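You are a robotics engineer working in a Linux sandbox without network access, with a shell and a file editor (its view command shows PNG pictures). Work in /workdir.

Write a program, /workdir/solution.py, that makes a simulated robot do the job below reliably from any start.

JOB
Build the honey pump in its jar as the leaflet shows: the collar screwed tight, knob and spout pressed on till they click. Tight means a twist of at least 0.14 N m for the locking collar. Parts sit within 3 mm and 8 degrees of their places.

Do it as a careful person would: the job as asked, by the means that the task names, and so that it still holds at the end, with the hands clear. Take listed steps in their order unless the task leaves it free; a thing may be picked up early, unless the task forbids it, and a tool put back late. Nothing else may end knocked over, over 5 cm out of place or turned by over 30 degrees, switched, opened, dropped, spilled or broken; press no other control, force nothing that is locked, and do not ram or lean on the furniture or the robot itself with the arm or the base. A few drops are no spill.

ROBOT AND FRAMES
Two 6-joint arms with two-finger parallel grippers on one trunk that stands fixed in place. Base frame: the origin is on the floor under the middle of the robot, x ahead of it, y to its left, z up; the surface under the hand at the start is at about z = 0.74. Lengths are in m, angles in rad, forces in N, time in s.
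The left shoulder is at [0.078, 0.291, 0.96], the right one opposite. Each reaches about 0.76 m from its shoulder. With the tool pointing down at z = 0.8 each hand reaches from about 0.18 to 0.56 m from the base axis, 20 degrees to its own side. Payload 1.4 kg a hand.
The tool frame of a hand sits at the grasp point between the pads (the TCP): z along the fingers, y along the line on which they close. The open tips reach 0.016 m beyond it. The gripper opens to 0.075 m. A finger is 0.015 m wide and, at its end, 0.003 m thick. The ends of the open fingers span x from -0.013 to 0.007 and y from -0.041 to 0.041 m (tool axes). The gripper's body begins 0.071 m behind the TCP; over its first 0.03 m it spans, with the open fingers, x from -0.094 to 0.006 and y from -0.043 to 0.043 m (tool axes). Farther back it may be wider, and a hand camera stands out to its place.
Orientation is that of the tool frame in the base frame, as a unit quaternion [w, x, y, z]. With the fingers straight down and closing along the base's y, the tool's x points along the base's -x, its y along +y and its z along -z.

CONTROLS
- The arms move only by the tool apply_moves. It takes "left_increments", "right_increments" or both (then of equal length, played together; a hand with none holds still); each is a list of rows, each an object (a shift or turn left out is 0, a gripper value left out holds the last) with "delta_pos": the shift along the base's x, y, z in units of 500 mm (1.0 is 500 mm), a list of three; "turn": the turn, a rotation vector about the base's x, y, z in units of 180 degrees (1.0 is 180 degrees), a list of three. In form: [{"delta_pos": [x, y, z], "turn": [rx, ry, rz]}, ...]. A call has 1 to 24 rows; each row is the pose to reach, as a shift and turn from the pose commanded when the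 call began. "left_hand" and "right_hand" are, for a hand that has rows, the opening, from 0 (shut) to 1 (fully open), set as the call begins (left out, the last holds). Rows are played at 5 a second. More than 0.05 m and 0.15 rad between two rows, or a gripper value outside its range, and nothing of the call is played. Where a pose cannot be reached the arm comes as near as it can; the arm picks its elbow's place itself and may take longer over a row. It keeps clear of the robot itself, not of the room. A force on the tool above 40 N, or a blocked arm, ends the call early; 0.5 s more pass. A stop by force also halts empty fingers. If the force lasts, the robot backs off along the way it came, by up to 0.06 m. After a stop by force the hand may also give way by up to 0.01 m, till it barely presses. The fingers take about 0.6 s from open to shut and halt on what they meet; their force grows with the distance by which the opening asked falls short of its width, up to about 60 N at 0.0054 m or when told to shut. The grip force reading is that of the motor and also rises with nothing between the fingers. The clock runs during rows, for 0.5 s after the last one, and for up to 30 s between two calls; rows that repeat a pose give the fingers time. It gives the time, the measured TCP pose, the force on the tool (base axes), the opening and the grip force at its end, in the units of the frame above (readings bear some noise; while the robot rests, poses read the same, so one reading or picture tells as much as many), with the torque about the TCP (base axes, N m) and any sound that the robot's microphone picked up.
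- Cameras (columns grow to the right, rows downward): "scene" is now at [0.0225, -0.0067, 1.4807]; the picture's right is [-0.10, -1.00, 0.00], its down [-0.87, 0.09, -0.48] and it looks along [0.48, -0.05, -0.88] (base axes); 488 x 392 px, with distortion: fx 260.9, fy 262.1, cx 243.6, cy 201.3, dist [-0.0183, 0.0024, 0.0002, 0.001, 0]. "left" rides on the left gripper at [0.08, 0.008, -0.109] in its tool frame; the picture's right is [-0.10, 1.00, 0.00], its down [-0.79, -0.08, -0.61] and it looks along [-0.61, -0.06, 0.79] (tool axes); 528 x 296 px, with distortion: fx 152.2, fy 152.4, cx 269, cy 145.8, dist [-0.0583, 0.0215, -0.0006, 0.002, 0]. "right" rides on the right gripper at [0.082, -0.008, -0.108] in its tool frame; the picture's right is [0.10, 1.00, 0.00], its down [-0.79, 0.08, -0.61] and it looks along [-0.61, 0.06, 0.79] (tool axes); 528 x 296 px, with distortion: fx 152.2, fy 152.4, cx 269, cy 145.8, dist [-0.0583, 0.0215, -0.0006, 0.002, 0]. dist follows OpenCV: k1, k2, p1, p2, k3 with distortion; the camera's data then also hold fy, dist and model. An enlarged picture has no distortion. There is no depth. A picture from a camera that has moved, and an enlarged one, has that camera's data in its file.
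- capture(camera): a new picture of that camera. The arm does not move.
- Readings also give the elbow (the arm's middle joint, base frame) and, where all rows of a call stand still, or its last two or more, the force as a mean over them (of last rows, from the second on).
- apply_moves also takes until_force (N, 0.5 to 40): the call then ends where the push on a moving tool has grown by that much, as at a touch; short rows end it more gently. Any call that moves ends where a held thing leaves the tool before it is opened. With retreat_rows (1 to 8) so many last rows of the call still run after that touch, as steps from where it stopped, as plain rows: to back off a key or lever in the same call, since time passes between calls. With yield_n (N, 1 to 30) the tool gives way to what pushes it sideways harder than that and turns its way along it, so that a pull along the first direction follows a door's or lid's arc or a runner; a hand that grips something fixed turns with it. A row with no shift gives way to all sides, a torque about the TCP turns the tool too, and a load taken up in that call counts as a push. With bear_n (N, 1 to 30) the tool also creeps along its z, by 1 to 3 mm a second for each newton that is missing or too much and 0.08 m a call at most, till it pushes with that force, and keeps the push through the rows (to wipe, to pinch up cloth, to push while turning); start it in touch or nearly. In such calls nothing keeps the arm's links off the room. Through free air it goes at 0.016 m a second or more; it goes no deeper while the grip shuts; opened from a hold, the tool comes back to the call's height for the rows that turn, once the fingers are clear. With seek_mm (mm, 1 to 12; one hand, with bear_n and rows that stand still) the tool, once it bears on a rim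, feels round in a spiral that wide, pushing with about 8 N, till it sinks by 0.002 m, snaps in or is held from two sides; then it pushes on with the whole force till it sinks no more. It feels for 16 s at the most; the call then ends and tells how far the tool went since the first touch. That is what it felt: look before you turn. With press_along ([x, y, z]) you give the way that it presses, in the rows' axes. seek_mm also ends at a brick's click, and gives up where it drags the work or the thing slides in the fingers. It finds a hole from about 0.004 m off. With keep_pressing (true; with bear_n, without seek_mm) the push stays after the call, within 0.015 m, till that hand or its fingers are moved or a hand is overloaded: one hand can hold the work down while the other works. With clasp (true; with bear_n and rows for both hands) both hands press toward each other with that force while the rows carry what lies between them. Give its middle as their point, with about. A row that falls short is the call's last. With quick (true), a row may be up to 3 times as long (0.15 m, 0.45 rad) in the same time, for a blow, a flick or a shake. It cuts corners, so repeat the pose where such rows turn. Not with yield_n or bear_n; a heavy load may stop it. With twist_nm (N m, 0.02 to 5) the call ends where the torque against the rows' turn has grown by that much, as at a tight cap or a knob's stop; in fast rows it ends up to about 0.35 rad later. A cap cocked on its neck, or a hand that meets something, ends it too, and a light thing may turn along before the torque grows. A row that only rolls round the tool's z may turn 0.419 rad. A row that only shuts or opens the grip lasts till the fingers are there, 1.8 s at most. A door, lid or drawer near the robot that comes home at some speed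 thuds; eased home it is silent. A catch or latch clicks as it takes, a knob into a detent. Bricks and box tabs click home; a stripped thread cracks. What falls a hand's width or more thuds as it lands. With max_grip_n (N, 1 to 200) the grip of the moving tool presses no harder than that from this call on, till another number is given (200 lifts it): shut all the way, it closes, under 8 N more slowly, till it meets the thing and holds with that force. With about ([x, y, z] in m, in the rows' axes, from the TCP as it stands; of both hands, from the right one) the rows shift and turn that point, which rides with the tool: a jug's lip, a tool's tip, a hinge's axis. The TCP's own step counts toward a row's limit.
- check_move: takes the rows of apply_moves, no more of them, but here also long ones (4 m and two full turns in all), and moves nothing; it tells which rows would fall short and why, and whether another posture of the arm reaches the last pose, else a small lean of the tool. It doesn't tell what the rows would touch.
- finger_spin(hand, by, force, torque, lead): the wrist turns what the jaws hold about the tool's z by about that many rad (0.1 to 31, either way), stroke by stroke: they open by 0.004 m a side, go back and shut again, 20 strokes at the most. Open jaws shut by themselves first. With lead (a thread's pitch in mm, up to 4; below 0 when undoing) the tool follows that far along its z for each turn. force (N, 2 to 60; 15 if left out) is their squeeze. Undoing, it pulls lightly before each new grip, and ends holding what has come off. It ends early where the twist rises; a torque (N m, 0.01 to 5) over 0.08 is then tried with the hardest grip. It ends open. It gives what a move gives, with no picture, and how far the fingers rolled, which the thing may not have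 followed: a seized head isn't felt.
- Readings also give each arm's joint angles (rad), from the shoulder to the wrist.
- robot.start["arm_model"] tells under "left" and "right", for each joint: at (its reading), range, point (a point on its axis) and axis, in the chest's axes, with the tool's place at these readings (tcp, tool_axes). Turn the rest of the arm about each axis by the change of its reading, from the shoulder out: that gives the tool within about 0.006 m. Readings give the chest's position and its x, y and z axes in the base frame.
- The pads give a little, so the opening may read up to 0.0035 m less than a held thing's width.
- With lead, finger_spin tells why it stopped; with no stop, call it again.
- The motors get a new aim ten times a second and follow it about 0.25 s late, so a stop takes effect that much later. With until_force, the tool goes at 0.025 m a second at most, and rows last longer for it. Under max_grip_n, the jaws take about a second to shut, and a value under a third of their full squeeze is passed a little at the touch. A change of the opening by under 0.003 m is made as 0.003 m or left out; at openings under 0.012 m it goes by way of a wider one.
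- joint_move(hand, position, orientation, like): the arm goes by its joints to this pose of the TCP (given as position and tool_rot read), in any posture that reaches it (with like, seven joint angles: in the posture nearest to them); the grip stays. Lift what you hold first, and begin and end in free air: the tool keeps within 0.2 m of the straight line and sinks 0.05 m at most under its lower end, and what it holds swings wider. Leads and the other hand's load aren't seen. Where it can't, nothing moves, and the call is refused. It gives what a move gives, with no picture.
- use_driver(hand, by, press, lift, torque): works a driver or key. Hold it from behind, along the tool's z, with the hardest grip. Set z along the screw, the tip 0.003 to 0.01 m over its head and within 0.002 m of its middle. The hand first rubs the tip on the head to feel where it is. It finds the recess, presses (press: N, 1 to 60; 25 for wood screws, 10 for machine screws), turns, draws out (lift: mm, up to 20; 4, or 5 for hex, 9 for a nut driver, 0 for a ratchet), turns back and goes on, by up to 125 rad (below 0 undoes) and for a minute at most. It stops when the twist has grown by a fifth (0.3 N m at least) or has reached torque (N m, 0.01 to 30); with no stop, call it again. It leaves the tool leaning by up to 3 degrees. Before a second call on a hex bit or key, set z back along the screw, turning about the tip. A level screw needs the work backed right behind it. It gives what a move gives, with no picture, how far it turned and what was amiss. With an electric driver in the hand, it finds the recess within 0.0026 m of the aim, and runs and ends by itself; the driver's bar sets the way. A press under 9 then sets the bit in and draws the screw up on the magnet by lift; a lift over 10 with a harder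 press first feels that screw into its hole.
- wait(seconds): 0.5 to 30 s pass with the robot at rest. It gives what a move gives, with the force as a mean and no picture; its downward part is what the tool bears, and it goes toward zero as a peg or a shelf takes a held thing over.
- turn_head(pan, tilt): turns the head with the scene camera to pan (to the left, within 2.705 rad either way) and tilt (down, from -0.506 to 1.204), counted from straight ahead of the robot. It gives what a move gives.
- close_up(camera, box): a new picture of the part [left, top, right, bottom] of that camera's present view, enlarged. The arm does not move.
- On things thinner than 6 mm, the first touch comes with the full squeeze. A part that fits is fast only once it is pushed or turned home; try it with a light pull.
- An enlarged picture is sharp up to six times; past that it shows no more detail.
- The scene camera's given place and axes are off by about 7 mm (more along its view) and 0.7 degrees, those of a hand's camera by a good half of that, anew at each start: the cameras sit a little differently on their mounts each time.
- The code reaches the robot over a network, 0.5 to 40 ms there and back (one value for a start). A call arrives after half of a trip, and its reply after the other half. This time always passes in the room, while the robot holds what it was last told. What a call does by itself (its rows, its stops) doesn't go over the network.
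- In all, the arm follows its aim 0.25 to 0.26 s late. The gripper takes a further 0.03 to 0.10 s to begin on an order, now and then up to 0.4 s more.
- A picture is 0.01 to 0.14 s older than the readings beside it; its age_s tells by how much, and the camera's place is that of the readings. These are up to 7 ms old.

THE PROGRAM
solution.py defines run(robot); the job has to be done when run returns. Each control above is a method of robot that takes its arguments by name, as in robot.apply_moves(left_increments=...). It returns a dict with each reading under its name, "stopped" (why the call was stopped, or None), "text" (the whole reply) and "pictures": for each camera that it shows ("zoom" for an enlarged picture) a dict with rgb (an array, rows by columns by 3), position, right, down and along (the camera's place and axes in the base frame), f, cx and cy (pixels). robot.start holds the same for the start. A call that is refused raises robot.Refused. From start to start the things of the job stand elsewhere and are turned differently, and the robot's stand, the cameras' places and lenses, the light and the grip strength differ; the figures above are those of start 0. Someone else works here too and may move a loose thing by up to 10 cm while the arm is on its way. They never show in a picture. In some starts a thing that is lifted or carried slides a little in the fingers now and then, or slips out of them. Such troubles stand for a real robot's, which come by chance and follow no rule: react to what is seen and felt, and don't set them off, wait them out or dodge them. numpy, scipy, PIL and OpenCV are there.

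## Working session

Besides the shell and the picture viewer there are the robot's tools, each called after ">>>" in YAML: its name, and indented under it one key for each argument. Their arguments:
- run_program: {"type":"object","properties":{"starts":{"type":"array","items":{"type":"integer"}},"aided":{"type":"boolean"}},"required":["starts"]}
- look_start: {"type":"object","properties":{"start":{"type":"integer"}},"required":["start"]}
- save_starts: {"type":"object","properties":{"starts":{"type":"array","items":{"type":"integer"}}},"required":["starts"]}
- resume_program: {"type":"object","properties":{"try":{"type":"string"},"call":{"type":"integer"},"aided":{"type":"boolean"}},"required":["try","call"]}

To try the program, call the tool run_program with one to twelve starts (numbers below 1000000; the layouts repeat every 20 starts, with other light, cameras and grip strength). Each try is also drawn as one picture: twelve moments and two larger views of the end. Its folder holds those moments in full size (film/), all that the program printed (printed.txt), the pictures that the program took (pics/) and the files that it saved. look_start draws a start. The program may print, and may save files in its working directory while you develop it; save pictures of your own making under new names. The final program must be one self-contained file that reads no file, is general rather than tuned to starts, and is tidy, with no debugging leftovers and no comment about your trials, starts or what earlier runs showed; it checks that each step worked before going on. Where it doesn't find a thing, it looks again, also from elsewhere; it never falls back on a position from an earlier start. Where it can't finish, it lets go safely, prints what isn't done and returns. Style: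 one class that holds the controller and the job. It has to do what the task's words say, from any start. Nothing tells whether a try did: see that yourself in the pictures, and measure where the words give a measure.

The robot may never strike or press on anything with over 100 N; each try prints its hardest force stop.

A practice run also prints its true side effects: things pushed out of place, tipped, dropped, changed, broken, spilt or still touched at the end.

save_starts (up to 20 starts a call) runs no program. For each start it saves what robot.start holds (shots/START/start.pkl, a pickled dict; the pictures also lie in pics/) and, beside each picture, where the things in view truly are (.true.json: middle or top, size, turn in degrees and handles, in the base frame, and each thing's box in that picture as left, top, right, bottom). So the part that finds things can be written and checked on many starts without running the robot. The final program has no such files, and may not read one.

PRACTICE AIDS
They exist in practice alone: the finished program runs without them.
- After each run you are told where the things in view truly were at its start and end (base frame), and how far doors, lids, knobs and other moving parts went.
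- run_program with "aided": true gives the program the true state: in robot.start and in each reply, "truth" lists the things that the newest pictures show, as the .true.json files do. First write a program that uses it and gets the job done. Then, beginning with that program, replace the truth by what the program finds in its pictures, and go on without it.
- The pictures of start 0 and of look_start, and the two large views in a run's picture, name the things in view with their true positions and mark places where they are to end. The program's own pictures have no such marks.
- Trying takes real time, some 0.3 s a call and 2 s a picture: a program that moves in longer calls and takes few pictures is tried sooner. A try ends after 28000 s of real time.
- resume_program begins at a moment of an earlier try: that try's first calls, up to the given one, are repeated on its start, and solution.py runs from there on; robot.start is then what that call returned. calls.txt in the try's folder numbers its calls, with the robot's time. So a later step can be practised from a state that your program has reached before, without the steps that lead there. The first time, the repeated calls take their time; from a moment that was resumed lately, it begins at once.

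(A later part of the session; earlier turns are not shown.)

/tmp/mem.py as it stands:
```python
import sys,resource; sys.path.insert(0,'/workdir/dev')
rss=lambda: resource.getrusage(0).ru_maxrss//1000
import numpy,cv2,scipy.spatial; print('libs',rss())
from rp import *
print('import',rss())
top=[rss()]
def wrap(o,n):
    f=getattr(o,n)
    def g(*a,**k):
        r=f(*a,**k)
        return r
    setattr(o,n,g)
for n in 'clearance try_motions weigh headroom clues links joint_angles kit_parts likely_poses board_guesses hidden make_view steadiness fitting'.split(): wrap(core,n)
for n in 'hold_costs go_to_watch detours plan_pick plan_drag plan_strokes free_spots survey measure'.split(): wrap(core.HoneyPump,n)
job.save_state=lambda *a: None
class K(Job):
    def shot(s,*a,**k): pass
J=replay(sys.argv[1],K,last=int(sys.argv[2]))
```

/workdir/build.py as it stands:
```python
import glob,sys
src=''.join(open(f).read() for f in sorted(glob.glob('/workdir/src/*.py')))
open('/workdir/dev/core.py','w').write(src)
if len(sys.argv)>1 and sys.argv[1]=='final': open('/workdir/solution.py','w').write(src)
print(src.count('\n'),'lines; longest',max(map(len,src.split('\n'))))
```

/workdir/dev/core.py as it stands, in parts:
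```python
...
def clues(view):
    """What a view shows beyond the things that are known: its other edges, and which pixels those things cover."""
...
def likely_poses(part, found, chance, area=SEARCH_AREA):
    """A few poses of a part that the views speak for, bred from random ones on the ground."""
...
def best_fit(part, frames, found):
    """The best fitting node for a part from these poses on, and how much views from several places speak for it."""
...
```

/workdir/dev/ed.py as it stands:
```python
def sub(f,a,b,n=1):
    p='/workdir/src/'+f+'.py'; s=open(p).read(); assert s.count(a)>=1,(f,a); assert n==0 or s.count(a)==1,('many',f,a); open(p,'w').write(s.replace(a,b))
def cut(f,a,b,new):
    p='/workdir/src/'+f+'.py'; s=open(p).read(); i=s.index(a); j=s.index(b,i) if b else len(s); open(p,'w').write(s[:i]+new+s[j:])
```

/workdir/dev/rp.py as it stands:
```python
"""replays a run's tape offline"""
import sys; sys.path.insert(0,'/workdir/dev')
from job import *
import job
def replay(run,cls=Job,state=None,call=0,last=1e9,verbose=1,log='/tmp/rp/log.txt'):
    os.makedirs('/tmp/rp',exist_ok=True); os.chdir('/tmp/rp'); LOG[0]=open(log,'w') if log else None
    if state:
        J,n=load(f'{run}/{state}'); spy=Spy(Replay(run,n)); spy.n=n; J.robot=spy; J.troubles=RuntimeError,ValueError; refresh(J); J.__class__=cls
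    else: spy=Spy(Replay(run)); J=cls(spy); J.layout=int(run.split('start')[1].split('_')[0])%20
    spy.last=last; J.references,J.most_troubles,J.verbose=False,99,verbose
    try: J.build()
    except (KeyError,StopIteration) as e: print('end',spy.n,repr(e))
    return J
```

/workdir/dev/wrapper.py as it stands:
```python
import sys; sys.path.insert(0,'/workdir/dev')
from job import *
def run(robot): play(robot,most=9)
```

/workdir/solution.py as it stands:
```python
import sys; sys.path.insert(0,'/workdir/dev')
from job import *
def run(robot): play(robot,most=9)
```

```bash
cd /workdir/dev && pgrep -af "python3" | head; ./dsum 0 1 2 3 4 5 6 7 8 9 10 11 12 13 14 15 16 17 18 19 | grep -v "press lever" | cut -c1-120 | head -120
```

```text
== 0 [291] DONE install_spout t=0
[11] plan body left [7.72 0.68] w 31.6 tilt 39 head 14 at [101.1 119.3 0. ] [-0. -0. -166.5] 4s
[24] set_down True [-116. -32. -1.] [0. -0. 80.] 
[259] plan knob right [5.47 2.15] w 38.0 tilt 38 head 90 at [108.1 -33.8 0. ] [-0. -0. 1.] 0s
[275] plan spout right [6.24 1.23] w 25.0 tilt 13 head 148 at [-217.2 14.3 -0.2] [-45.3 83.4 -99.5] 5s
== 1 [319] DONE install_spout t=0
[7] plan body left [7.23 0.65] w 31.6 tilt 60 head -4 at [105.3 168.5 0. ] [-0. 0. 161.4] 3s
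[20] set_down True [-108. 16. -1.] [0. -0. 80.] 
[29] route right 0.022 False 1.4s [0.31 0.33 2.03 0.1 0.88 -0.75] [0.56 0.46 1.6 0.11 -0.47 0.31] [21. 24.]
[29] route right 0.008 True 0.4s [0.31 0.33 2.03 0.1 0.88 -0.75] [0.56 0.46 1.6 0.11 -0.47 0.31] [21. 24.]
[122] plan lid right [11.6 1.27] w 9.5 tilt 7 head 93 at [-18. -227.2 0. ] [-0. -0. -177.2] 1s
[135] set_down True [-12. -172. -1.] [0. -0. 60.] 
[136] plan lid right [4.43 0.97] w 48.8 tilt 45 head 60 at [-12. -172. -1.] [0. -0. 60.] 0s
[273] plan knob right [4.07 1.18] w 38.0 tilt 24 head 63 at [-174.9 44.6 -0.6] [-0.5 0.04 0.87] 0s
[290] plan spout right [12.41 0.7 ] w 25.0 tilt 0 head -161 at [-174.8 -164.8 15.6] [-89.8 64. -49. ] 4s
[303] set_down True [-43.1 -131.2 14.6] [0. -142.9 109.4] 
[304] plan spout right [6.59 1.39] w 25.0 tilt 38 head 90 at [-43.1 -131.2 14.6] [0. -142.9 109.4] 4s
== 2 [315] DONE install_spout t=0
[61] plan spring left [5.61 1.3 ] w 22.0 tilt 38 head -3 at [116. 195. -3.] [1. -0.02 0. ] 0s
[95] plan lid right [11.08 1.18] w 9.5 tilt 45 head -26 at [73.9 -213.3 0. ] [0. 0. 63.8] 1s
[108] set_down True [-140. -120. -1.] [0. -0. 60.] 
[109] plan lid right [4.73 0.78] w 48.8 tilt 53 head 60 at [-140. -120. -1.] [0. -0. 60.] 0s
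[127] plan collar left [inf inf] w 42.3 tilt 180 head 155 at [140.8 -21.5 -14. ] [-0. 0. 1.] 6s
[127] plan_drag ('right', 'tilt 55 head 38', array([-0., -120., 0.])) 1s
[252] plan ring right [4.37 2.02] w 23.6 tilt 45 head -0 at [-40.8 -232.1 11. ] [0. 0. -1.] 0s
[268] plan knob left [5.18 1.45] w 38.0 tilt 27 head -64 at [-172.6 17.1 -3.6] [-0.62 -0.07 0.78] 0s
[286] plan spout right [13.22 0.78] w 25.0 tilt 37 head 18 at [-96.6 -47.6 15.6] [-89.3 65. -49.8] 4s
[299] set_down True [-86.6 -132. 14.6] [-103.9 -18.3 14. ] 
[300] plan spout right [6.86 1.44] w 25.0 tilt 27 head -36 at [-86.6 -132. 14.6] [-103.9 -18.3 14. ] 4s
== 3 [290] DONE install_spout t=0
[119] plan collar left [8.01 4.33] w 42.3 tilt 47 head -134 SKEW0 at [-182.5 -175. -5. ] [-0.44 -0.01 0.9 ] 8s
[121] route left 0.022 False 3.8s [0.8 0.06 1.55 1.38 0. 0. ] [-1.14 1.06 0.95 0.75 -0.78 1.39] [30. 1.]
[121] route left 0.008 True 1.0s [0.8 0.06 1.55 1.38 0. 0. ] [-1.14 1.06 0.95 0.75 -0.78 1.39] [30. 1.]
[130] route left 0.022 False 1.3s [-1.14 1.06 0.95 0.75 -0.78 1.39] [-0.62 0.3 2.03 -0.28 -0.64 0.29] [1. 11.]
[130] route left 0.008 True 1.0s [-1.14 1.06 0.95 0.75 -0.78 1.39] [-0.62 0.3 2.03 -0.28 -0.64 0.29] [1. 11.]
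[227] plan ring right [4.28 1.48] w 23.6 tilt 30 head -46 at [-80.1 2.9 11. ] [0. 0. -1.] 1s
[262] plan spout right [25.9 7.97] w 25.0 tilt 14 head 153 at [-203.4 -242.2 1.6] [-32.2 -126.7 97. ] 5s
[262] plan_drag None 0s
[274] set_down True [36.6 -192. 14.6] [-94.2 -54.4 41.6] 
[275] plan spout right [6.26 1.01] w 25.0 tilt 45 head -30 at [36.6 -192. 14.6] [-94.2 -54.4 41.6] 5s
== 4 [308] DONE install_spout t=0
[9] plan body left [16.28 1.38] w 24.5 tilt 47 head 23 at [136.9 224.5 5.2] [-105.5 -36.1 -105.5] 3s
[22] set_down True [-176.6 -92.8 18.2] [116.4 -20.5 116.4] 
[22] route left 0.022 False 1.6s [-1.04 0.95 1.27 0.14 0.3 -0.69] [0.8 0.06 1.55 1.38 0. 0. ] [19. 30.]
[22] route left 0.008 True 0.2s [-1.04 0.95 1.27 0.14 0.3 -0.69] [0.8 0.06 1.55 1.38 0. 0. ] [19. 30.]
[27] plan body right [8.95 1.19] w 31.6 tilt 14 head 160 at [-176.6 -92.8 18.2] [116.4 -20.5 116.4] 3s
[40] set_down True [-120. -48. -1.] [-0. -0. -120.] 
[293] plan spout right [6.4 1.16] w 25.0 tilt 45 head -59 at [-39.2 -202.5 15.6] [-102.2 -28.2 21.6] 4s
== 5 [292] DONE install_spout t=0
[90] plan lid right [10.12 0.77] w 48.8 tilt 37 head 0 at [34.4 -175.2 0. ] [0. 0. 0.] 1s
[102] set_down True [-136. -56. -1.] [0. -0. 0.] 
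[104] plan lid left [4.21 0.72] w 48.8 tilt 45 head -0 at [-136. -56. -1.] [0. -0. 0.] 0s
[229] plan ring right [5.28 2.31] w 23.6 tilt 45 head 48 at [-94.9 -288.2 -14. ] [-0. -0. 1.] 0s
[261] plan spout left [13.46 1.11] w 25.0 tilt 45 head -57 at [-130. -180.2 15.6] [-36.8 123.7 -94.7] 5s
[275] set_down True [-161.4 0. 14.6] [-23.3 132. -101.1] 
[276] plan spout right [7.5 1.85] w 25.0 tilt 30 head 110 at [-161.4 0. 14.6] [-23.3 132. -101.1] 4s
== 6 [322] DONE install_spout t=0
[103] plan lid right [9. 0.66] w 48.8 tilt 31 head -41 at [46.6 -225.6 0. ] [0. -0. 138.8] 1s
[115] set_down True [16. -192. -1.] [-0. -0. -140.] 
[136] plan collar right [22.91 8.5 ] w 42.3 tilt 25 head 60 SKEW25 at [86.3 -56.6 0. ] [0. 0. 1.] 8s
[136] plan_drag ('right', 'tilt 54 head 70', array([-31., -116., 0.])) 2s
[293] plan spout right [12.45 0.83] w 25.0 tilt 22 head -73 at [-178.1 -120.5 6.4] [-74.9 -103.2 78.8] 6s
[305] set_down True [-161.4 -16. 14.6] [-23.3 132. -101.1] 
[306] plan spout right [6.05 1.03] w 25.0 tilt 38 head 110 at [-161.4 -16. 14.6] [-23.3 132. -101.1] 0s
== 7 [291] DONE install_spout t=0
[11] plan body left [7.39 0.59] w 31.6 tilt 37 head 34 at [85. 269.3 -0. ] [0. -0. -161.3] 4s
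[23] set_down True [40. 244. -1.] [0. -0. 100.] 
[260] plan knob right [5.67 2.6 ] w 38.0 tilt 36 head 87 at [106.6 -38.1 3.1] [0.16 0.01 0.99] 0s
[276] plan spout right [6.27 1.24] w 25.0 tilt 14 head 118 at [-199. -23.3 -0.4] [-44.5 72.7 -78.8] 6s
== 8 [285] DONE install_spout t=0
[121] plan collar right [12.77 1.12] w 42.3 tilt 15 head -177 at [-191.2 -168.3 7.1] [-0.99 0.1 -0. ] 8s
[133] set_down True [-129.5 -95.3 20.2] [-0.5 0.87 0. ] 
[254] plan knob right [5.54 1.31] w 38.0 tilt 39 head 69 at [115.8 -10. -1.2] [0.59 -0.01 0.81] 0s
[270] plan spout right [7.08 1.76] w 25.0 tilt 30 head 61 at [-165.4 -217.1 12.3] [-32.3 -100. 96.7] 5s
== 9 [299] DONE install_spout t=0
[103] plan lid right [9.79 0.89] w 9.5 tilt 23 head -53 at [49.1 -195.3 0. ] [-0. -0. -142.8] 1s
[115] set_down True [32. -240. -1.] [-0. -0. -80.] 
[254] plan knob right [5.78 2.34] w 38.0 tilt 30 head 44 at [129.9 -47.7 -13.4] [0.1 -0.13 0.99] 0s
[270] plan spout right [13.74 1.22] w 25.0 tilt 14 head -58 at [-179. -226.4 4.3] [-57.7 -106.8 81.8] 4s
[282] set_down True [-152.6 24. 14.6] [-23.3 -132. 101.1] 
[283] plan spout right [7.21 1.32] w 25.0 tilt 53 head 70 at [-152.6 24. 14.6] [-23.3 -132. 101.1] 4s
== 10 [297] DONE install_spout t=0
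[9] plan body left [7.45 0.72] w 31.6 tilt 61 head 15 at [8.5 234. 0. ] [-0. -0. -164.6] 4s
[10] route left 0.022 True 0.5s [-0.25 0.49 1.4 0.84 -0.26 -0.26] [-0.72 0.48 1.94 -0.06 0.82 -0.64] [30. 20.]
[21] set_down True [-128. 160. -1.] [0. -0. 100.] 
[119] plan lid right [8.85 4.02] w 48.8 tilt 31 head 4 at [118. -94.7 0.4] [0.7 13.7 2.3] 1s
[282] plan spout right [8.06 2.3 ] w 25.0 tilt 38 head -103 at [-87. -275.4 15.6] [-104.6 11.6 -8.9] 5s
== 11 [265] DONE install_spout t=0
[215] plan ring right [5.77 1.52] w 23.6 tilt 7 head -177 at [-189.8 -67.1 -3. ] [0. -0. -1.] 0s
[230] plan knob left [5.22 1.68] w 38.0 tilt 23 head -111 at [-180.2 1.2 -3.6] [-0.43 0.07 0.9 ] 0s
[250] plan spout right [6.27 1.13] w 25.0 tilt 45 head 26 at [-78.6 59.7 15.6] [-63.6 -101. 77.3] 4s
== 12 [299] DONE install_spout t=0
[9] plan body left [7.02 0.54] w 31.6 tilt 60 head 16 at [99.8 242.2 0. ] [-0. 0. 151.5] 4s
[21] set_down True [76. 136. -1.] [0. -0. 60.] 
[113] plan lid right [9.36 0.66] w 48.8 tilt 16 head 3 at [70. -165.3 0. ] [-0. 0. -177.1] 1s
[125] set_down True [76. -192. -1.] [-0. -0. -120.] 
[284] plan spout right [8.03 2.19] w 25.0 tilt 27 head 68 at [-216.4 -191.4 2.2] [-47.8 -131.1 98.4] 5s
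== 13 [315] DONE install_spout t=0
[9] plan body left [17.43 3.2 ] w 24.5 tilt 75 head -54 at [136.4 271.4 5.2] [-106.5 -34.9 -106.5] 3s
[21] set_down True [88. 232. -1.] [0. 0. 180.] 
[22] plan body left [7.4 0.78] w 31.6 tilt 60 head 15 at [88. 232. -1.] [0. 0. 180.] 3s
[34] set_down True [-128. 160. -1.] [0. -0. 80.] 
[127] plan lid right [6.64 2.69] w 48.8 tilt 30 head -91 at [69.7 -189.1 0. ] [-0. -0. -90.8] 0s
[286] plan spout right [12.85 0.78] w 25.0 tilt 6 head 10 at [-180.2 17.1 5.9] [-79.5 -91. 62.3] 4s
[298] set_down True [-152.6 56. 14.6] [-23.3 -132. 101.1] 
[299] plan spout right [7.2 1.31] w 25.0 tilt 53 head 70 at [-152.6 56. 14.6] [-23.3 -132. 101.1] 4s
== 14 [297] DONE install_spout t=0
[93] plan lid right [9.89 0.76] w 9.5 tilt 38 head -14 at [76.5 -175.3 0. ] [-0. -0. -103.8] 1s
[106] set_down True [-140. 4. -1.] [0. -0. -20.] 
[108] plan lid left [4.11 0.64] w 48.8 tilt 45 head -20 at [-140. 4. -1.] [0. -0. -20.] 0s
[248] plan knob left [15.66 1.43] w 38.0 tilt 60 head -29 at [-127.3 -318.7 8.9] [0. -0. -1.] 11s
[263] set_down True [-114. 20.7 17.9] [0.17 0.98 0. ] 
[264] plan knob left [5.06 1.41] w 38.0 tilt 40 head -81 at [-114. 20.7 17.9] [0.17 0.98 0. ] 0s
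[282] plan spout right [6.14 1.12] w 25.0 tilt 4 head -94 at [-190.5 -161.8 -1.3] [-59.2 44.6 -71.8] 4s
== 15 [284] DONE install_spout t=0
[95] plan lid right [10.18 0.77] w 9.5 tilt 38 head -4 at [92.8 -216.6 0. ] [-0. -0. -94.] 1s
[108] set_down True [-140. -108. -1.] [0. -0. -20.] 
[109] plan lid left [4.54 0.79] w 48.8 tilt 53 head -20 at [-140. -108. -1.] [0. -0. -20.] 0s
[235] plan ring left [4.83 0.94] w 23.6 tilt 13 head -44 at [-174.4 80.1 -5. ] [-0.81 -0.02 0.59] 0s
[251] plan knob left [4.77 1.38] w 38.0 tilt 38 head -43 at [-71. -160.6 0. ] [-0. -0. 1.] 0s
```

```bash
cd /workdir && export OMP_NUM_THREADS=1 OPENBLAS_NUM_THREADS=1 && timeout 500 python3 /tmp/mem.py 067_start1002 70 2>&1 | tail -20; cat /tmp/rp/log.txt | cut -c1-220 | head -20
```

```text
libs 78
import 98
clearance 127 now 100
try_motions 147 now 144
clues 167 now 163
clues 184 now 180
hidden 211 now 207
clues 229 now 224
weigh 257 now 251
headroom 278 now 262
end 70 KeyError('last call')
   scene agreement 0.79
[7] DONE find_kit t=3
   leaflet True [228. -66.]
   scene agreement 0.80
[20]   look left LOCK 0.70 tilt 10 head -59 moved [  5.4   4.2 -11.   -0.5  -0.    2.2] sd 35.6 5.39 kit 0.69 0.74 n 1235 [-0.28  0.46  1.18  1.37 -0.13 -0.53]
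[30]   look right LOCK 0.64 tilt 10 head 63 moved [  8.6   4.1 -13.   -1.6   0.3   1. ] sd 35.7 5.39 kit 0.62 0.77 n 1242 [0.37 0.51 1.11 1.4  0.12 0.62]
[35] survey 8 body 0.75 0.9/0 | firs 0.41 True | seco 0.32 True | spri 0.32 2.3/-0 | plun 0.51 1.7/0 | lid 0.98 0.9/0 | coll 0.46 1.3/0 | ring 0.54 1.2/0 | knob 1.52 0.6/-8 | spou 0.77 2.4/0
[35] DONE find_parts t=31
   scene agreement 0.85
[43] confirm body left 0.31 agree 0.71 0.8/0 [ 0.3  0.3  0.   0.   0.  -0. ]
[43] plan body left [1.66 0.6 ] w 31.6 tilt 60 head -39  at [ -6.4 206.7   0. ] [  0.    0.  -24.2] 0s
[48] confirm body left 0.09 agree 0.74 0.8/0 [ 0.  0.  0.  0.  0. -0.]
[52]   grasp 31.6 -> [30.8 30.4] 59N
[57] measure body slip [-1.  -0.6  0.3 -0.5 -1.1  0. ] at [-11.4 206.9  37.5] [0.6 0.2] agree [0.75 0.69]
   scene agreement 0.85
[61] put body left tilt 59 head -16 13.0 cost 1.0
[69] measure body slip [ 0.3  0.4 -1.1  0.2 -0.2 -0.1] at [ -6.3   1.4 108.9] [ 0.8 -0.6] agree [0.69 0.53 0.79]
[70] TROUBLE install_body KeyError('last call') send < drive < glide < align < put < install
Traceback (most recent call last):
  File "/workdir/dev/job.py", line 64, in logged
```

```bash
cd /workdir && export OMP_NUM_THREADS=1 OPENBLAS_NUM_THREADS=1 && grep -c "def seek_out" src/*.py | grep -v ":0"; python3 - <<'E'
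import sys; sys.path.insert(0,'/workdir/dev')
from ed import sub
sub('i_survey','''                    found = [clues(view) for view in views]
                    frames = part.guesses + (part.homes + likely_poses(part, found, self.chance) if afresh else [])
                    score, link = best_fit(part, frames, found)
''','''                    score, link = self.search(part, views, afresh)
''')
sub('i_survey','''    def survey(self, views):''','''    def search(self, part, views, afresh):
        """The best fit of a part to some views: where it is guessed to be, and afresh anywhere else as well."""
        found = [clues(view) for view in views]
        frames = part.guesses + (part.homes + likely_poses(part, found, self.chance) if afresh else [])
        return best_fit(part, frames, found)

    def survey(self, views):''')
E
python3 build.py && cp dev/wrapper.py solution.py && timeout 500 python3 /tmp/mem.py 067_start1002 100 2>&1 | tail -3; grep -c . /tmp/rp/log.txt; grep "survey\|in, off\|DONE\|TROUBLE" /tmp/rp/log.txt | cut -c1-200
```

```text
2187 lines; longest 120
hidden 268 now 262
weigh 288 now 281
end 100 KeyError('last call')
55
[7] DONE find_kit t=3
[35] survey 8 body 0.75 0.9/0 | firs 0.41 True | seco 0.32 True | spri 0.32 2.3/-0 | plun 0.51 1.7/0 | lid 0.98 0.9/0 | coll 0.46 1.3/0 | ring 0.54 1.2/0 | knob 1.52 0.6/-8 | spou 0.77 2.4/0
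[35] DONE find_parts t=31
[82]   in, offset [  0.8  -0.5 -10.4] helpers 1
[90] DONE install_body t=108
[100] TROUBLE install_first_ball KeyError('last call') send < drive < set_fingers < pick < bring < install
```

>>> run_program:
  starts: [1000,3005,1003,1002,147,148,149,150,152,156,154,157]

```text
start 1000: the program ran to its end; ended at 1312 s after 986 calls; force stops 0; side effects: none; picture: runs/068_start1000/film.png
truly, at the start (base frame, m): pump body middle [0.565, 0.084, 0.81], turned 104.0 degrees; valve ball middle [0.34, 0.17, 0.768], turned -90.0 degrees; valve ball middle [0.34, 0.08, 0.768], turned -90.0 degrees; pump spring middle [0.398, 0.25, 0.767], turned -44.0 degrees; pump plunger middle [0.459, 0.147, 0.796], turned -19.0 degrees; jar lid middle [0.53, -0.26, 0.768], turned -83.0 degrees; portion ring middle [0.316, -0.119, 0.759], turned 73.0 degrees; locking collar middle [0.426, -0.319, 0.761], turned 44.0 degrees; pump knob middle [0.573, -0.069, 0.766], turned 153.0 degrees; pump spout middle [0.281, 0.003, 0.757], turned 167.0 degrees; honey jar middle [0.465, -0.035, 0.799], turned -90.0 degrees; pump board middle [0.435, -0.035, 0.77], turned -90.0 degrees; green staff t-shirt middle [0.45, -0.455, 0.784], its own corners (two of the hem, then the upper outer ends) [[0.354, -0.473, 0.742], [0.465, -0.439, 0.741], [0.356, -0.553, 0.749], [0.374, -0.393, 0.741]], the middle of its top edge [0.556, -0.485, 0.746], 12% lying open
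truly, at the end (base frame, m): pump body middle [0.465, -0.034, 0.814], turned -91.0 degrees; pump plunger middle [0.466, -0.014, 0.879], turned 26.0 degrees; jar lid middle [0.465, -0.033, 0.858], turned -91.0 degrees; portion ring middle [0.466, -0.014, 0.88], turned 44.0 degrees; locking collar middle [0.466, -0.014, 0.861], turned 158.0 degrees; pump knob middle [0.466, -0.014, 0.924], turned 163.0 degrees; pump spout middle [0.428, -0.059, 0.876], turned -92.0 degrees; green staff t-shirt middle [0.45, -0.455, 0.784], its own corners (two of the hem, then the upper outer ends) [[0.354, -0.473, 0.742], [0.465, -0.439, 0.741], [0.356, -0.553, 0.749], [0.374, -0.393, 0.741]], the middle of its top edge [0.556, -0.485, 0.746], 12% lying open; folded green t-shirt middle [0.455, -0.794, 0.769], turned -89.0 degrees
Trouble: the plunger slipped out of the fingers.
Trouble: the plunger slipped out of the fingers.
Trouble: the right hand has met something.
Trouble: the lid was not where it had been.
The pump is built.
real 2747 cpu 179 mem 290

start 3005: the program ran to its end; ended at 1400 s after 1083 calls; force stops 0; side effects: none; picture: runs/068_start3005/film.png
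truly, at the start (base frame, m): pump body middle [0.618, 0.223, 0.81], turned 170.0 degrees; valve ball middle [0.44, 0.27, 0.768], turned -90.0 degrees; valve ball middle [0.44, 0.18, 0.768], turned -90.0 degrees; pump spring middle [0.691, 0.233, 0.767], turned 13.0 degrees; pump plunger middle [0.467, 0.233, 0.796], turned -36.0 degrees; jar lid middle [0.6, -0.11, 0.768], turned -90.0 degrees; portion ring middle [0.47, -0.222, 0.745], turned -41.0 degrees; locking collar middle [0.386, -0.206, 0.76], turned -30.0 degrees; pump knob middle [0.407, 0.131, 0.766], turned -49.0 degrees; pump spout middle [0.475, -0.106, 0.766], turned -57.0 degrees; honey jar middle [0.565, 0.065, 0.799], turned -90.0 degrees; pump board middle [0.535, 0.065, 0.77], turned -90.0 degrees
truly, at the end (base frame, m): pump body middle [0.565, 0.064, 0.814], turned -91.0 degrees; pump plunger middle [0.565, 0.084, 0.879], turned -44.0 degrees; jar lid middle [0.565, 0.065, 0.858], turned -91.0 degrees; portion ring middle [0.565, 0.084, 0.88], turned 52.0 degrees; locking collar middle [0.565, 0.084, 0.861], turned 5.0 degrees; pump knob middle [0.565, 0.084, 0.924], turned -78.0 degrees; pump spout middle [0.527, 0.04, 0.876], turned -92.0 degrees; green staff t-shirt middle [0.55, -0.355, 0.784], its own corners (two of the hem, then the upper outer ends) [[0.454, -0.373, 0.742], [0.565, -0.339, 0.741], [0.456, -0.453, 0.749], [0.474, -0.293, 0.741]], the middle of its top edge [0.656, -0.385, 0.746], 12% lying open; folded green t-shirt middle [0.555, -0.694, 0.769], turned -89.0 degrees
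Trouble: the lid did not come down on the board.
Trouble: the ring slipped out of the fingers.
The pump is built.
real 2924 cpu 153 mem 290

start 1003: the program ran to its end; ended at 1341 s after 972 calls; force stops 0; side effects: none; picture: runs/068_start1003/film.png
truly, at the start (base frame, m): pump body middle [0.421, 0.097, 0.81], turned -10.0 degrees; valve ball middle [0.29, 0.12, 0.768], turned -90.0 degrees; valve ball middle [0.29, 0.03, 0.768], turned -90.0 degrees; pump spring middle [0.538, 0.128, 0.767], turned -32.0 degrees; pump plunger middle [0.451, 0.179, 0.796], turned -64.0 degrees; jar lid middle [0.492, -0.3, 0.768], turned 6.0 degrees; portion ring middle [0.336, -0.082, 0.759], turned -25.0 degrees; locking collar middle [0.228, -0.26, 0.761], turned -5.0 degrees; pump knob middle [0.367, -0.341, 0.766], turned 110.0 degrees; pump spout middle [0.238, -0.356, 0.752], turned -119.0 degrees; honey jar middle [0.415, -0.085, 0.799], turned -90.0 degrees; pump board middle [0.385, -0.085, 0.77], turned -90.0 degrees; green staff t-shirt middle [0.4, -0.505, 0.784], its own corners (two of the hem, then the upper outer ends) [[0.304, -0.523, 0.742], [0.415, -0.489, 0.741], [0.306, -0.603, 0.749], [0.324, -0.443, 0.741]], the middle of its top edge [0.506, -0.535, 0.746], 12% lying open
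truly, at the end (base frame, m): pump body middle [0.415, -0.085, 0.814], turned -92.0 degrees; pump plunger middle [0.416, -0.065, 0.879], turned -95.0 degrees; jar lid middle [0.415, -0.085, 0.858], turned -91.0 degrees; portion ring middle [0.416, -0.065, 0.88], turned 127.0 degrees; locking collar middle [0.416, -0.065, 0.861], turned 155.0 degrees; pump knob middle [0.416, -0.065, 0.924], turned 156.0 degrees; pump spout middle [0.367, -0.196, 0.766], turned 65.0 degrees; green staff t-shirt middle [0.4, -0.505, 0.784], its own corners (two of the hem, then the upper outer ends) [[0.304, -0.523, 0.742], [0.415, -0.489, 0.741], [0.306, -0.603, 0.749], [0.324, -0.443, 0.741]], the middle of its top edge [0.506, -0.535, 0.746], 12% lying open
Trouble: the spout slipped out of the fingers.
Trouble: no hand can get at the spout.
Trouble: no hand can get at the spout.
Trouble: no hand can get at the spout.
Trouble: no hand can get at the spout.
Trouble: no hand can get at the spout.
Trouble: no hand can get at the spout.
Trouble: no hand can get at the spout.
Not done: fit the spout
real 2404 cpu 257 mem 294

start 1002: the program ran to its end; ended at 1415 s after 1034 calls; force stops 0; side effects: none; picture: runs/068_start1002/film.png
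truly, at the start (base frame, m): pump body middle [0.559, 0.221, 0.81], turned -114.0 degrees; valve ball middle [0.44, 0.22, 0.768], turned -90.0 degrees; valve ball middle [0.44, 0.13, 0.768], turned -90.0 degrees; pump spring middle [0.705, 0.209, 0.751], turned -91.0 degrees; pump plunger middle [0.403, 0.265, 0.796], turned -58.0 degrees; jar lid middle [0.639, -0.198, 0.768], turned -26.0 degrees; portion ring middle [0.524, -0.216, 0.759], turned -84.0 degrees; locking collar middle [0.705, -0.007, 0.753], turned -107.0 degrees; pump knob middle [0.385, 0.033, 0.761], turned -26.0 degrees; pump spout middle [0.471, 0.006, 0.766], turned 18.0 degrees; green staff t-shirt middle [0.55, -0.405, 0.784], its own corners (two of the hem, then the upper outer ends) [[0.454, -0.423, 0.742], [0.565, -0.389, 0.741], [0.456, -0.503, 0.749], [0.474, -0.343, 0.741]], the middle of its top edge [0.656, -0.435, 0.746], 12% lying open; honey jar middle [0.565, 0.015, 0.799], turned -90.0 degrees; pump board middle [0.535, 0.015, 0.77], turned -90.0 degrees
truly, at the end (base frame, m): pump body middle [0.565, 0.014, 0.814], turned -91.0 degrees; pump plunger middle [0.566, 0.035, 0.879], turned -136.0 degrees; jar lid middle [0.566, 0.015, 0.858], turned -91.0 degrees; portion ring middle [0.566, 0.034, 0.88], turned -43.0 degrees; locking collar middle [0.566, 0.034, 0.861], turned -90.0 degrees; pump knob middle [0.566, 0.035, 0.924], turned 71.0 degrees; pump spout middle [0.528, -0.011, 0.876], turned -91.0 degrees; green staff t-shirt middle [0.55, -0.405, 0.784], its own corners (two of the hem, then the upper outer ends) [[0.454, -0.423, 0.742], [0.565, -0.389, 0.741], [0.456, -0.503, 0.749], [0.474, -0.343, 0.741]], the middle of its top edge [0.656, -0.435, 0.746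], 12% lying open
The pump is built.
real 2654 cpu 219 mem 525

start 147: the program ran to its end; ended at 1207 s after 939 calls; force stops 0; side effects: none; picture: runs/068_start147/film.png
truly, at the start (base frame, m): pump body middle [0.549, 0.233, 0.81], turned 109.0 degrees; valve ball middle [0.34, 0.17, 0.768], turned -90.0 degrees; valve ball middle [0.34, 0.08, 0.768], turned -90.0 degrees; pump spring middle [0.387, 0.071, 0.781], turned -114.0 degrees; pump plunger middle [0.593, 0.062, 0.782], turned -167.0 degrees; jar lid middle [0.538, -0.269, 0.768], turned 153.0 degrees; portion ring middle [0.313, -0.179, 0.759], turned -174.0 degrees; locking collar middle [0.284, -0.111, 0.762], turned -45.0 degrees; pump knob middle [0.574, -0.073, 0.766], turned -167.0 degrees; pump spout middle [0.291, -0.027, 0.757], turned 171.0 degrees; green staff t-shirt middle [0.45, -0.455, 0.784], its own corners (two of the hem, then the upper outer ends) [[0.355, -0.472, 0.742], [0.465, -0.439, 0.741], [0.356, -0.553, 0.749], [0.374, -0.393, 0.741]], the middle of its top edge [0.556, -0.485, 0.746], 12% lying open; honey jar middle [0.465, -0.035, 0.799], turned -90.0 degrees; pump board middle [0.435, -0.035, 0.77], turned -90.0 degrees
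truly, at the end (base frame, m): pump body middle [0.466, -0.034, 0.814], turned -91.0 degrees; pump plunger middle [0.466, -0.014, 0.879], turned -146.0 degrees; jar lid middle [0.466, -0.033, 0.858], turned -90.0 degrees; portion ring middle [0.466, -0.014, 0.88], turned 126.0 degrees; locking collar middle [0.466, -0.014, 0.861], turned 23.0 degrees; pump knob middle [0.466, -0.014, 0.924], turned 111.0 degrees; pump spout middle [0.428, -0.058, 0.876], turned -94.0 degrees; green staff t-shirt middle [0.45, -0.455, 0.784], its own corners (two of the hem, then the upper outer ends) [[0.355, -0.472, 0.742], [0.465, -0.439, 0.741], [0.356, -0.553, 0.749], [0.374, -0.393, 0.741]], the middle of its top edge [0.556, -0.485, 0.746], 12% lying open; folded green t-shirt middle [0.455, -0.794, 0.769], turned -89.0 degrees
Trouble: the body was not where it had been.
The pump is built.
real 2391 cpu 142 mem 310

start 148: the program ran to its end; ended at 1637 s after 1133 calls; force stops 0; side effects: none; picture: runs/068_start148/film.png
truly, at the start (base frame, m): pump body middle [0.477, 0.077, 0.81], turned 14.0 degrees; valve ball middle [0.34, 0.07, 0.768], turned -90.0 degrees; valve ball middle [0.34, -0.02, 0.768], turned -90.0 degrees; pump spring middle [0.314, 0.025, 0.781], turned -135.0 degrees; pump plunger middle [0.409, 0.154, 0.782], turned 155.0 degrees; jar lid middle [0.539, -0.349, 0.768], turned -137.0 degrees; locking collar middle [0.262, -0.302, 0.762], turned 84.0 degrees; pump knob middle [0.588, -0.146, 0.76], turned -22.0 degrees; pump spout middle [0.317, -0.387, 0.761], turned -50.0 degrees; honey jar middle [0.465, -0.135, 0.799], turned -90.0 degrees; pump board middle [0.435, -0.135, 0.77], turned -90.0 degrees
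truly, at the end (base frame, m): pump body middle [0.466, -0.134, 0.814], turned -91.0 degrees; pump plunger middle [0.467, -0.114, 0.879], turned 122.0 degrees; jar lid middle [0.466, -0.133, 0.858], turned -90.0 degrees; portion ring middle [0.466, -0.114, 0.88], turned -83.0 degrees; locking collar middle [0.466, -0.114, 0.861], turned -122.0 degrees; pump knob middle [0.467, -0.114, 0.924], turned 27.0 degrees; pump spout middle [0.428, -0.158, 0.876], turned -94.0 degrees; green staff t-shirt middle [0.45, -0.555, 0.784], its own corners (two of the hem, then the upper outer ends) [[0.354, -0.573, 0.742], [0.465, -0.539, 0.741], [0.356, -0.653, 0.749], [0.374, -0.493, 0.741]], the middle of its top edge [0.556, -0.585, 0.746], 12% lying open
Trouble: the collar did not go in.
The pump is built.
real 3036 cpu 296 mem 759

start 149: the program ran to its end; ended at 1122 s after 906 calls; force stops 0; side effects: none; picture: runs/068_start149/film.png
truly, at the start (base frame, m): pump body middle [0.41, 0.084, 0.81], turned 174.0 degrees; valve ball middle [0.39, 0.02, 0.768], turned -90.0 degrees; valve ball middle [0.39, -0.07, 0.768], turned -90.0 degrees; pump spring middle [0.62, -0.08, 0.781], turned -118.0 degrees; pump plunger middle [0.431, -0.006, 0.796], turned 148.0 degrees; jar lid middle [0.564, -0.38, 0.768], turned 127.0 degrees; portion ring middle [0.425, -0.136, 0.759], turned -97.0 degrees; locking collar middle [0.356, -0.33, 0.767], turned -176.0 degrees; pump knob middle [0.645, -0.233, 0.752], turned 101.0 degrees; pump spout middle [0.346, -0.449, 0.754], turned -147.0 degrees; honey jar middle [0.515, -0.185, 0.799], turned -90.0 degrees; pump board middle [0.485, -0.185, 0.77], turned -90.0 degrees
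truly, at the end (base frame, m): pump body middle [0.515, -0.185, 0.814], turned -91.0 degrees; pump plunger middle [0.516, -0.164, 0.879], turned 103.0 degrees; jar lid middle [0.516, -0.184, 0.858], turned -91.0 degrees; portion ring middle [0.517, -0.164, 0.88], turned -95.0 degrees; locking collar middle [0.516, -0.165, 0.861], turned -89.0 degrees; pump knob middle [0.516, -0.164, 0.924], turned 140.0 degrees; pump spout middle [0.478, -0.21, 0.876], turned -91.0 degrees; green staff t-shirt middle [0.5, -0.605, 0.784], its own corners (two of the hem, then the upper outer ends) [[0.404, -0.623, 0.742], [0.515, -0.589, 0.741], [0.406, -0.703, 0.749], [0.424, -0.543, 0.741]], the middle of its top edge [0.606, -0.635, 0.746], 12% lying open
The pump is built.
real 2151 cpu 139 mem 291

start 150: the program ran to its end; ended at 1086 s after 832 calls; force stops 0; side effects: none; picture: runs/068_start150/film.png
truly, at the start (base frame, m): pump body middle [0.523, 0.098, 0.81], turned 105.0 degrees; valve ball middle [0.39, 0.07, 0.768], turned -90.0 degrees; valve ball middle [0.39, -0.02, 0.768], turned -90.0 degrees; pump spring middle [0.442, 0.123, 0.781], turned -158.0 degrees; pump plunger middle [0.587, 0.013, 0.796], turned -60.0 degrees; jar lid middle [0.636, -0.23, 0.766], turned -88.0 degrees; portion ring middle [0.48, -0.299, 0.759], turned -29.0 degrees; locking collar middle [0.328, -0.27, 0.761], turned -160.0 degrees; pump knob middle [0.545, -0.263, 0.766], turned -163.0 degrees; pump spout middle [0.396, -0.389, 0.766], turned 77.0 degrees; honey jar middle [0.515, -0.135, 0.799], turned -90.0 degrees; pump board middle [0.485, -0.135, 0.77], turned -90.0 degrees
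truly, at the end (base frame, m): pump body middle [0.516, -0.134, 0.814], turned -90.0 degrees; pump plunger middle [0.515, -0.114, 0.879], turned -76.0 degrees; jar lid middle [0.516, -0.133, 0.858], turned -90.0 degrees; portion ring middle [0.516, -0.114, 0.88], turned -2.0 degrees; locking collar middle [0.516, -0.114, 0.861], turned -87.0 degrees; pump knob middle [0.515, -0.114, 0.924], turned 138.0 degrees; pump spout middle [0.479, -0.159, 0.876], turned -92.0 degrees; green staff t-shirt middle [0.5, -0.555, 0.784], its own corners (two of the hem, then the upper outer ends) [[0.404, -0.573, 0.742], [0.515, -0.539, 0.741], [0.406, -0.653, 0.749], [0.424, -0.493, 0.741]], the middle of its top edge [0.606, -0.585, 0.746], 12% lying open
The pump is built.
real 2223 cpu 118 mem 287

start 152: the program ran to its end; ended at 1278 s after 981 calls; force stops 0; side effects: none; picture: runs/068_start152/film.png
truly, at the start (base frame, m): pump body middle [0.614, 0.206, 0.81], turned 62.0 degrees; valve ball middle [0.39, 0.17, 0.768], turned -90.0 degrees; valve ball middle [0.39, 0.08, 0.768], turned -90.0 degrees; pump spring middle [0.53, 0.178, 0.781], turned -1.0 degrees; pump plunger middle [0.487, 0.202, 0.796], turned 0.0 degrees; jar lid middle [0.585, -0.2, 0.768], turned 93.0 degrees; portion ring middle [0.417, -0.325, 0.745], turned -124.0 degrees; locking collar middle [0.328, -0.127, 0.761], turned -162.0 degrees; pump knob middle [0.497, -0.289, 0.766], turned -74.0 degrees; pump spout middle [0.324, -0.257, 0.759], turned -151.0 degrees; honey jar middle [0.515, -0.035, 0.799], turned -90.0 degrees; pump board middle [0.485, -0.035, 0.77], turned -90.0 degrees; green staff t-shirt middle [0.5, -0.455, 0.784], its own corners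 (two of the hem, then the upper outer ends) [[0.404, -0.473, 0.742], [0.515, -0.439, 0.741], [0.406, -0.553, 0.749], [0.424, -0.393, 0.741]], the middle of its top edge [0.606, -0.485, 0.746], 12% lying open
truly, at the end (base frame, m): pump body middle [0.515, -0.035, 0.814], turned -91.0 degrees; pump plunger middle [0.516, -0.015, 0.879], turned -31.0 degrees; jar lid middle [0.516, -0.035, 0.858], turned -91.0 degrees; portion ring middle [0.516, -0.015, 0.88], turned -3.0 degrees; locking collar middle [0.516, -0.015, 0.861], turned -98.0 degrees; pump knob middle [0.516, -0.015, 0.924], turned -63.0 degrees; pump spout middle [0.478, -0.06, 0.876], turned -91.0 degrees; green staff t-shirt middle [0.5, -0.455, 0.784], its own corners (two of the hem, then the upper outer ends) [[0.404, -0.473, 0.742], [0.515, -0.439, 0.741], [0.406, -0.553, 0.749], [0.424, -0.393, 0.741]], the middle of its top edge [0.606, -0.485, 0.746], 12% lying open
Trouble: the collar slipped out of the fingers.
The pump is built.
real 2370 cpu 157 mem 405

start 156: the program ran to its end; ended at 1286 s after 968 calls; force stops 0; side effects: none; picture: runs/068_start156/film.png
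truly, at the start (base frame, m): pump body middle [0.613, 0.13, 0.81], turned 167.0 degrees; valve ball middle [0.39, 0.07, 0.768], turned -90.0 degrees; valve ball middle [0.39, -0.02, 0.768], turned -90.0 degrees; pump spring middle [0.669, -0.027, 0.751], turned 100.0 degrees; pump plunger middle [0.592, 0.069, 0.796], turned 7.0 degrees; jar lid middle [0.555, -0.336, 0.768], turned 72.0 degrees; portion ring middle [0.391, -0.421, 0.751], turned 24.0 degrees; locking collar middle [0.349, -0.172, 0.767], turned -13.0 degrees; pump knob middle [0.434, -0.249, 0.766], turned -118.0 degrees; pump spout middle [0.35, -0.332, 0.758], turned 160.0 degrees; honey jar middle [0.515, -0.135, 0.799], turned -90.0 degrees; pump board middle [0.485, -0.135, 0.77], turned -90.0 degrees; green staff t-shirt middle [0.5, -0.555, 0.784], its own corners (two of the hem, then the upper outer ends) [[0.404, -0.573, 0.742], [0.515, -0.539, 0.741], [0.406, -0.653, 0.749], [0.424, -0.493, 0.741]], the middle of its top edge [0.606, -0.585, 0.746], 12% lying open
truly, at the end (base frame, m): pump body middle [0.516, -0.135, 0.814], turned -91.0 degrees; pump plunger middle [0.515, -0.115, 0.879], turned 7.0 degrees; jar lid middle [0.516, -0.134, 0.858], turned -90.0 degrees; portion ring middle [0.516, -0.115, 0.88], turned 70.0 degrees; locking collar middle [0.516, -0.115, 0.861], turned -60.0 degrees; pump knob middle [0.515, -0.115, 0.924], turned -171.0 degrees; pump spout middle [0.478, -0.16, 0.876], turned -91.0 degrees; green staff t-shirt middle [0.5, -0.555, 0.783], its own corners (two of the hem, then the upper outer ends) [[0.404, -0.573, 0.742], [0.515, -0.539, 0.741], [0.406, -0.653, 0.749], [0.424, -0.493, 0.741]], the middle of its top edge [0.606, -0.585, 0.746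], 12% lying open
Trouble: the right hand has met something.
The pump is built.
real 2872 cpu 156 mem 314

start 154: the program ran to its end; ended at 1800 s after 1338 calls; force stops 0; side effects: none; picture: runs/068_start154/film.png
truly, at the start (base frame, m): pump body middle [0.647, 0.329, 0.81], turned -139.0 degrees; valve ball middle [0.44, 0.27, 0.768], turned -90.0 degrees; valve ball middle [0.44, 0.18, 0.768], turned -90.0 degrees; pump spring middle [0.414, 0.307, 0.781], turned -57.0 degrees; pump plunger middle [0.573, 0.183, 0.796], turned 18.0 degrees; jar lid middle [0.642, -0.11, 0.768], turned 166.0 degrees; portion ring middle [0.38, 0.155, 0.745], turned 117.0 degrees; locking collar middle [0.514, -0.221, 0.761], turned -12.0 degrees; pump knob middle [0.438, -0.252, 0.752], turned 171.0 degrees; pump spout middle [0.382, -0.058, 0.755], turned 180.0 degrees; green staff t-shirt middle [0.55, -0.355, 0.784], its own corners (two of the hem, then the upper outer ends) [[0.454, -0.373, 0.742], [0.565, -0.339, 0.741], [0.456, -0.453, 0.749], [0.474, -0.293, 0.741]], the middle of its top edge [0.656, -0.385, 0.746], 12% lying open; folded green t-shirt middle [0.555, -0.694, 0.769], turned -89.0 degrees
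truly, at the end (base frame, m): pump body middle [0.566, 0.064, 0.814], turned -90.0 degrees; pump plunger middle [0.566, 0.085, 0.879], turned 53.0 degrees; jar lid middle [0.566, 0.064, 0.858], turned -91.0 degrees; portion ring middle [0.566, 0.085, 0.88], turned 108.0 degrees; locking collar middle [0.566, 0.084, 0.861], turned 75.0 degrees; pump knob middle [0.566, 0.085, 0.924], turned -28.0 degrees; pump spout middle [0.381, -0.057, 0.755], turned 180.0 degrees; green staff t-shirt middle [0.55, -0.355, 0.784], its own corners (two of the hem, then the upper outer ends) [[0.454, -0.373, 0.742], [0.565, -0.339, 0.741], [0.456, -0.453, 0.749], [0.474, -0.293, 0.741]], the middle of its top edge [0.656, -0.385, 0.746], 12% lying open; folded green t-shirt middle [0.555, -0.694, 0.769], turned -89.0 degrees
Trouble: the knob slipped out of the fingers.
Trouble: the knob slipped out of the fingers.
Trouble: the knob was not where it had been.
Trouble: the knob is not home.
Trouble: the knob is not home.
Trouble: the knob has not clicked.
Trouble: the knob has not clicked.
Trouble: the knob has not clicked.
Not done: fit the knob, fit the spout
real 3449 cpu 228 mem 292

start 157: the program ran to its end; ended at 1447 s after 1078 calls; force stops 0; side effects: none; picture: runs/068_start157/film.png
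truly, at the start (base frame, m): pump body middle [0.635, 0.134, 0.81], turned -19.0 degrees; valve ball middle [0.49, 0.12, 0.768], turned -90.0 degrees; valve ball middle [0.49, 0.03, 0.768], turned -90.0 degrees; pump spring middle [0.507, 0.088, 0.781], turned -6.0 degrees; pump plunger middle [0.431, 0.158, 0.782], turned -89.0 degrees; jar lid middle [0.68, -0.29, 0.768], turned 137.0 degrees; portion ring middle [0.502, -0.236, 0.759], turned 96.0 degrees; pump knob middle [0.472, -0.036, 0.766], turned -31.0 degrees; pump spout middle [0.41, -0.193, 0.75], turned 171.0 degrees; pump board middle [0.585, -0.085, 0.77], turned -90.0 degrees; honey jar middle [0.615, -0.085, 0.799], turned -90.0 degrees
truly, at the end (base frame, m): pump body middle [0.616, -0.084, 0.814], turned -91.0 degrees; pump plunger middle [0.616, -0.064, 0.879], turned -119.0 degrees; jar lid middle [0.616, -0.085, 0.858], turned -92.0 degrees; portion ring middle [0.616, -0.064, 0.88], turned 144.0 degrees; locking collar middle [0.616, -0.064, 0.861], turned 161.0 degrees; pump knob middle [0.616, -0.064, 0.924], turned -67.0 degrees; pump spout middle [0.578, -0.11, 0.876], turned -91.0 degrees; green staff t-shirt middle [0.6, -0.505, 0.784], its own corners (two of the hem, then the upper outer ends) [[0.504, -0.523, 0.742], [0.615, -0.489, 0.741], [0.506, -0.603, 0.749], [0.524, -0.443, 0.741]], the middle of its top edge [0.706, -0.535, 0.746], 12% lying open
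The pump is built.
real 2854 cpu 157 mem 286
```

```bash
cd /workdir; n=$(grep "DONE install_knob" runs/068_start1003/log.txt | tr -d '[]' | cut -d' ' -f1); ./lg 068_start1003 $n 2000 200 | grep -v "survey\|route" | head -50
```

```text
[696] watch knob 0.74 [1.3 20. 158.3] [0. -0.03 1.] [0.7 0.79 0.7]
[696] DONE install_knob t=912
[705] confirm spout right 0.14 agree 0.58 1.9/0 [0.4 0.2 -0.9 0. -0.1 -0.]
[705] plan spout right [25.18 7.69] w 25.0 tilt 14 head 153 at [-203.2 -241.7 1.6] [-32.2 -126.7 97.] 5s
[705] plan_drag None 0s
[710] confirm spout right 0.18 agree 0.58 1.7/0 [-0.3 0. -0.1 -0. 0.1 0.]
[712] line_up 1 [-3.1 0.1 -0.4] -> [-0.5 0.5 0.3]
[717] line_up 4 [1.3 -1.2 6.6] -> [2.1 -1. 7.2]
[719] grasp 25.0 -> [23.9 23.6] 59N
[724] measure spout slip [0.2 0.8 0.5 2.2 0.7 -0.5] at [-200.5 -241.8 48.8] [-25.5 -49.1] agree [0.69 0.64]
[729] set_down True [55.3 -204.6 17.5] [-94. -54.1 41.9] (np.float64(inf),)
[734] confirm spout right 0.15 agree 0.49 208.7/0 [0.8 1.8 0.7 -0.3 0.1 -0.2]
[734] plan spout right [6.08 0.85] w 25.0 tilt 45 head -30 at [55.4 -203.8 15.6] [-94.2 -54.3 41.6] 5s
[739] confirm spout right 0.30 agree 0.55 208.9/0 [-0. 0.1 -0.3 -0. 0.2 0.]
[743] grasp 25.0 -> [24.3 23.6] 55N
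[748] measure spout slip [-0.5 -0.5 -0. -0.7 -2. -1.2] at [52.6 -203.8 60.1] [-48.2 26.5] agree [0.66 0.82]
[752] put spout right tilt 62 head 89 17.0 cost 5.3
[753] !! ['heard: thud', 'stopped in row 10 (right hand): the held thing left the tool; the commanded pose is now the measured one'] 
[754] TROUBLE install_spout RuntimeError('the spout slipped out of the fingers') send < drive < follow < travel < put < install
[785] confirm spout right 0.30 agree 0.62 207.0/0 [0.1 0. 0.1 0. -0.1 0.]
[785] plan spout left [inf inf] w 25.0 tilt 75 head -115 at [-8.6 -114.8 15.5] [103.2 -23.1 -17.7] 5s
[785] plan_drag None 5s
[785] TROUBLE install_spout RuntimeError('no hand can get at the spout') pick < bring < install
[816] confirm spout right 0.33 agree 0.62 207.0/0 [0. 0. 0. 0. -0. 0.]
[816] plan spout left [inf inf] w 25.0 tilt 75 head -115 at [-8.6 -114.8 15.5] [103.2 -23. -17.6] 5s
[816] plan_drag None 4s
[816] TROUBLE install_spout RuntimeError('no hand can get at the spout') pick < bring < install
[847] confirm spout right 0.28 agree 0.61 207.1/0 [0.1 0. 0.1 0. -0.1 0.]
[847] plan spout left [inf inf] w 25.0 tilt 75 head -115 at [-8.5 -114.8 15.5] [103.2 -23.1 -17.7] 5s
[847] plan_drag None 4s
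[847] TROUBLE install_spout RuntimeError('no hand can get at the spout') pick < bring < install
[878] confirm spout right 0.27 agree 0.61 207.0/0 [0.1 0. 0.1 0. -0.1 0.]
[878] plan spout left [inf inf] w 25.0 tilt 75 head -115 at [-8.6 -114.8 15.5] [103.2 -23. -17.6] 5s
[878] plan_drag None 4s
[878] TROUBLE install_spout RuntimeError('no hand can get at the spout') pick < bring < install
[909] confirm spout right 0.31 agree 0.62 207.1/0 [0.2 0. 0. 0. -0.1 0.]
[909] plan spout left [inf inf] w 25.0 tilt 75 head -115 at [-8.5 -114.8 15.5] [103.2 -23.1 -17.7] 6s
[909] plan_drag None 5s
[909] TROUBLE install_spout RuntimeError('no hand can get at the spout') pick < bring < install
[940] confirm spout right 0.30 agree 0.63 207.1/0 [0.1 0. 0. 0. -0.1 0.]
[940] plan spout left [inf inf] w 25.0 tilt 75 head -115 at [-8.5 -114.9 15.5] [103.2 -23.1 -17.7] 5s
[940] plan_drag None 5s
[940] TROUBLE install_spout RuntimeError('no hand can get at the spout') pick < bring < install
[971] confirm spout right 0.27 agree 0.60 207.0/0 [0.1 0. 0. 0. 0.1 -0.]
[971] plan spout left [inf inf] w 25.0 tilt 75 head -115 at [-8.5 -114.8 15.5] [103.2 -23.1 -17.7] 6s
[971] plan_drag None 5s
[971] TROUBLE install_spout RuntimeError('no hand can get at the spout') pick < bring < install
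[972] FAILED install_spout t=1341
```

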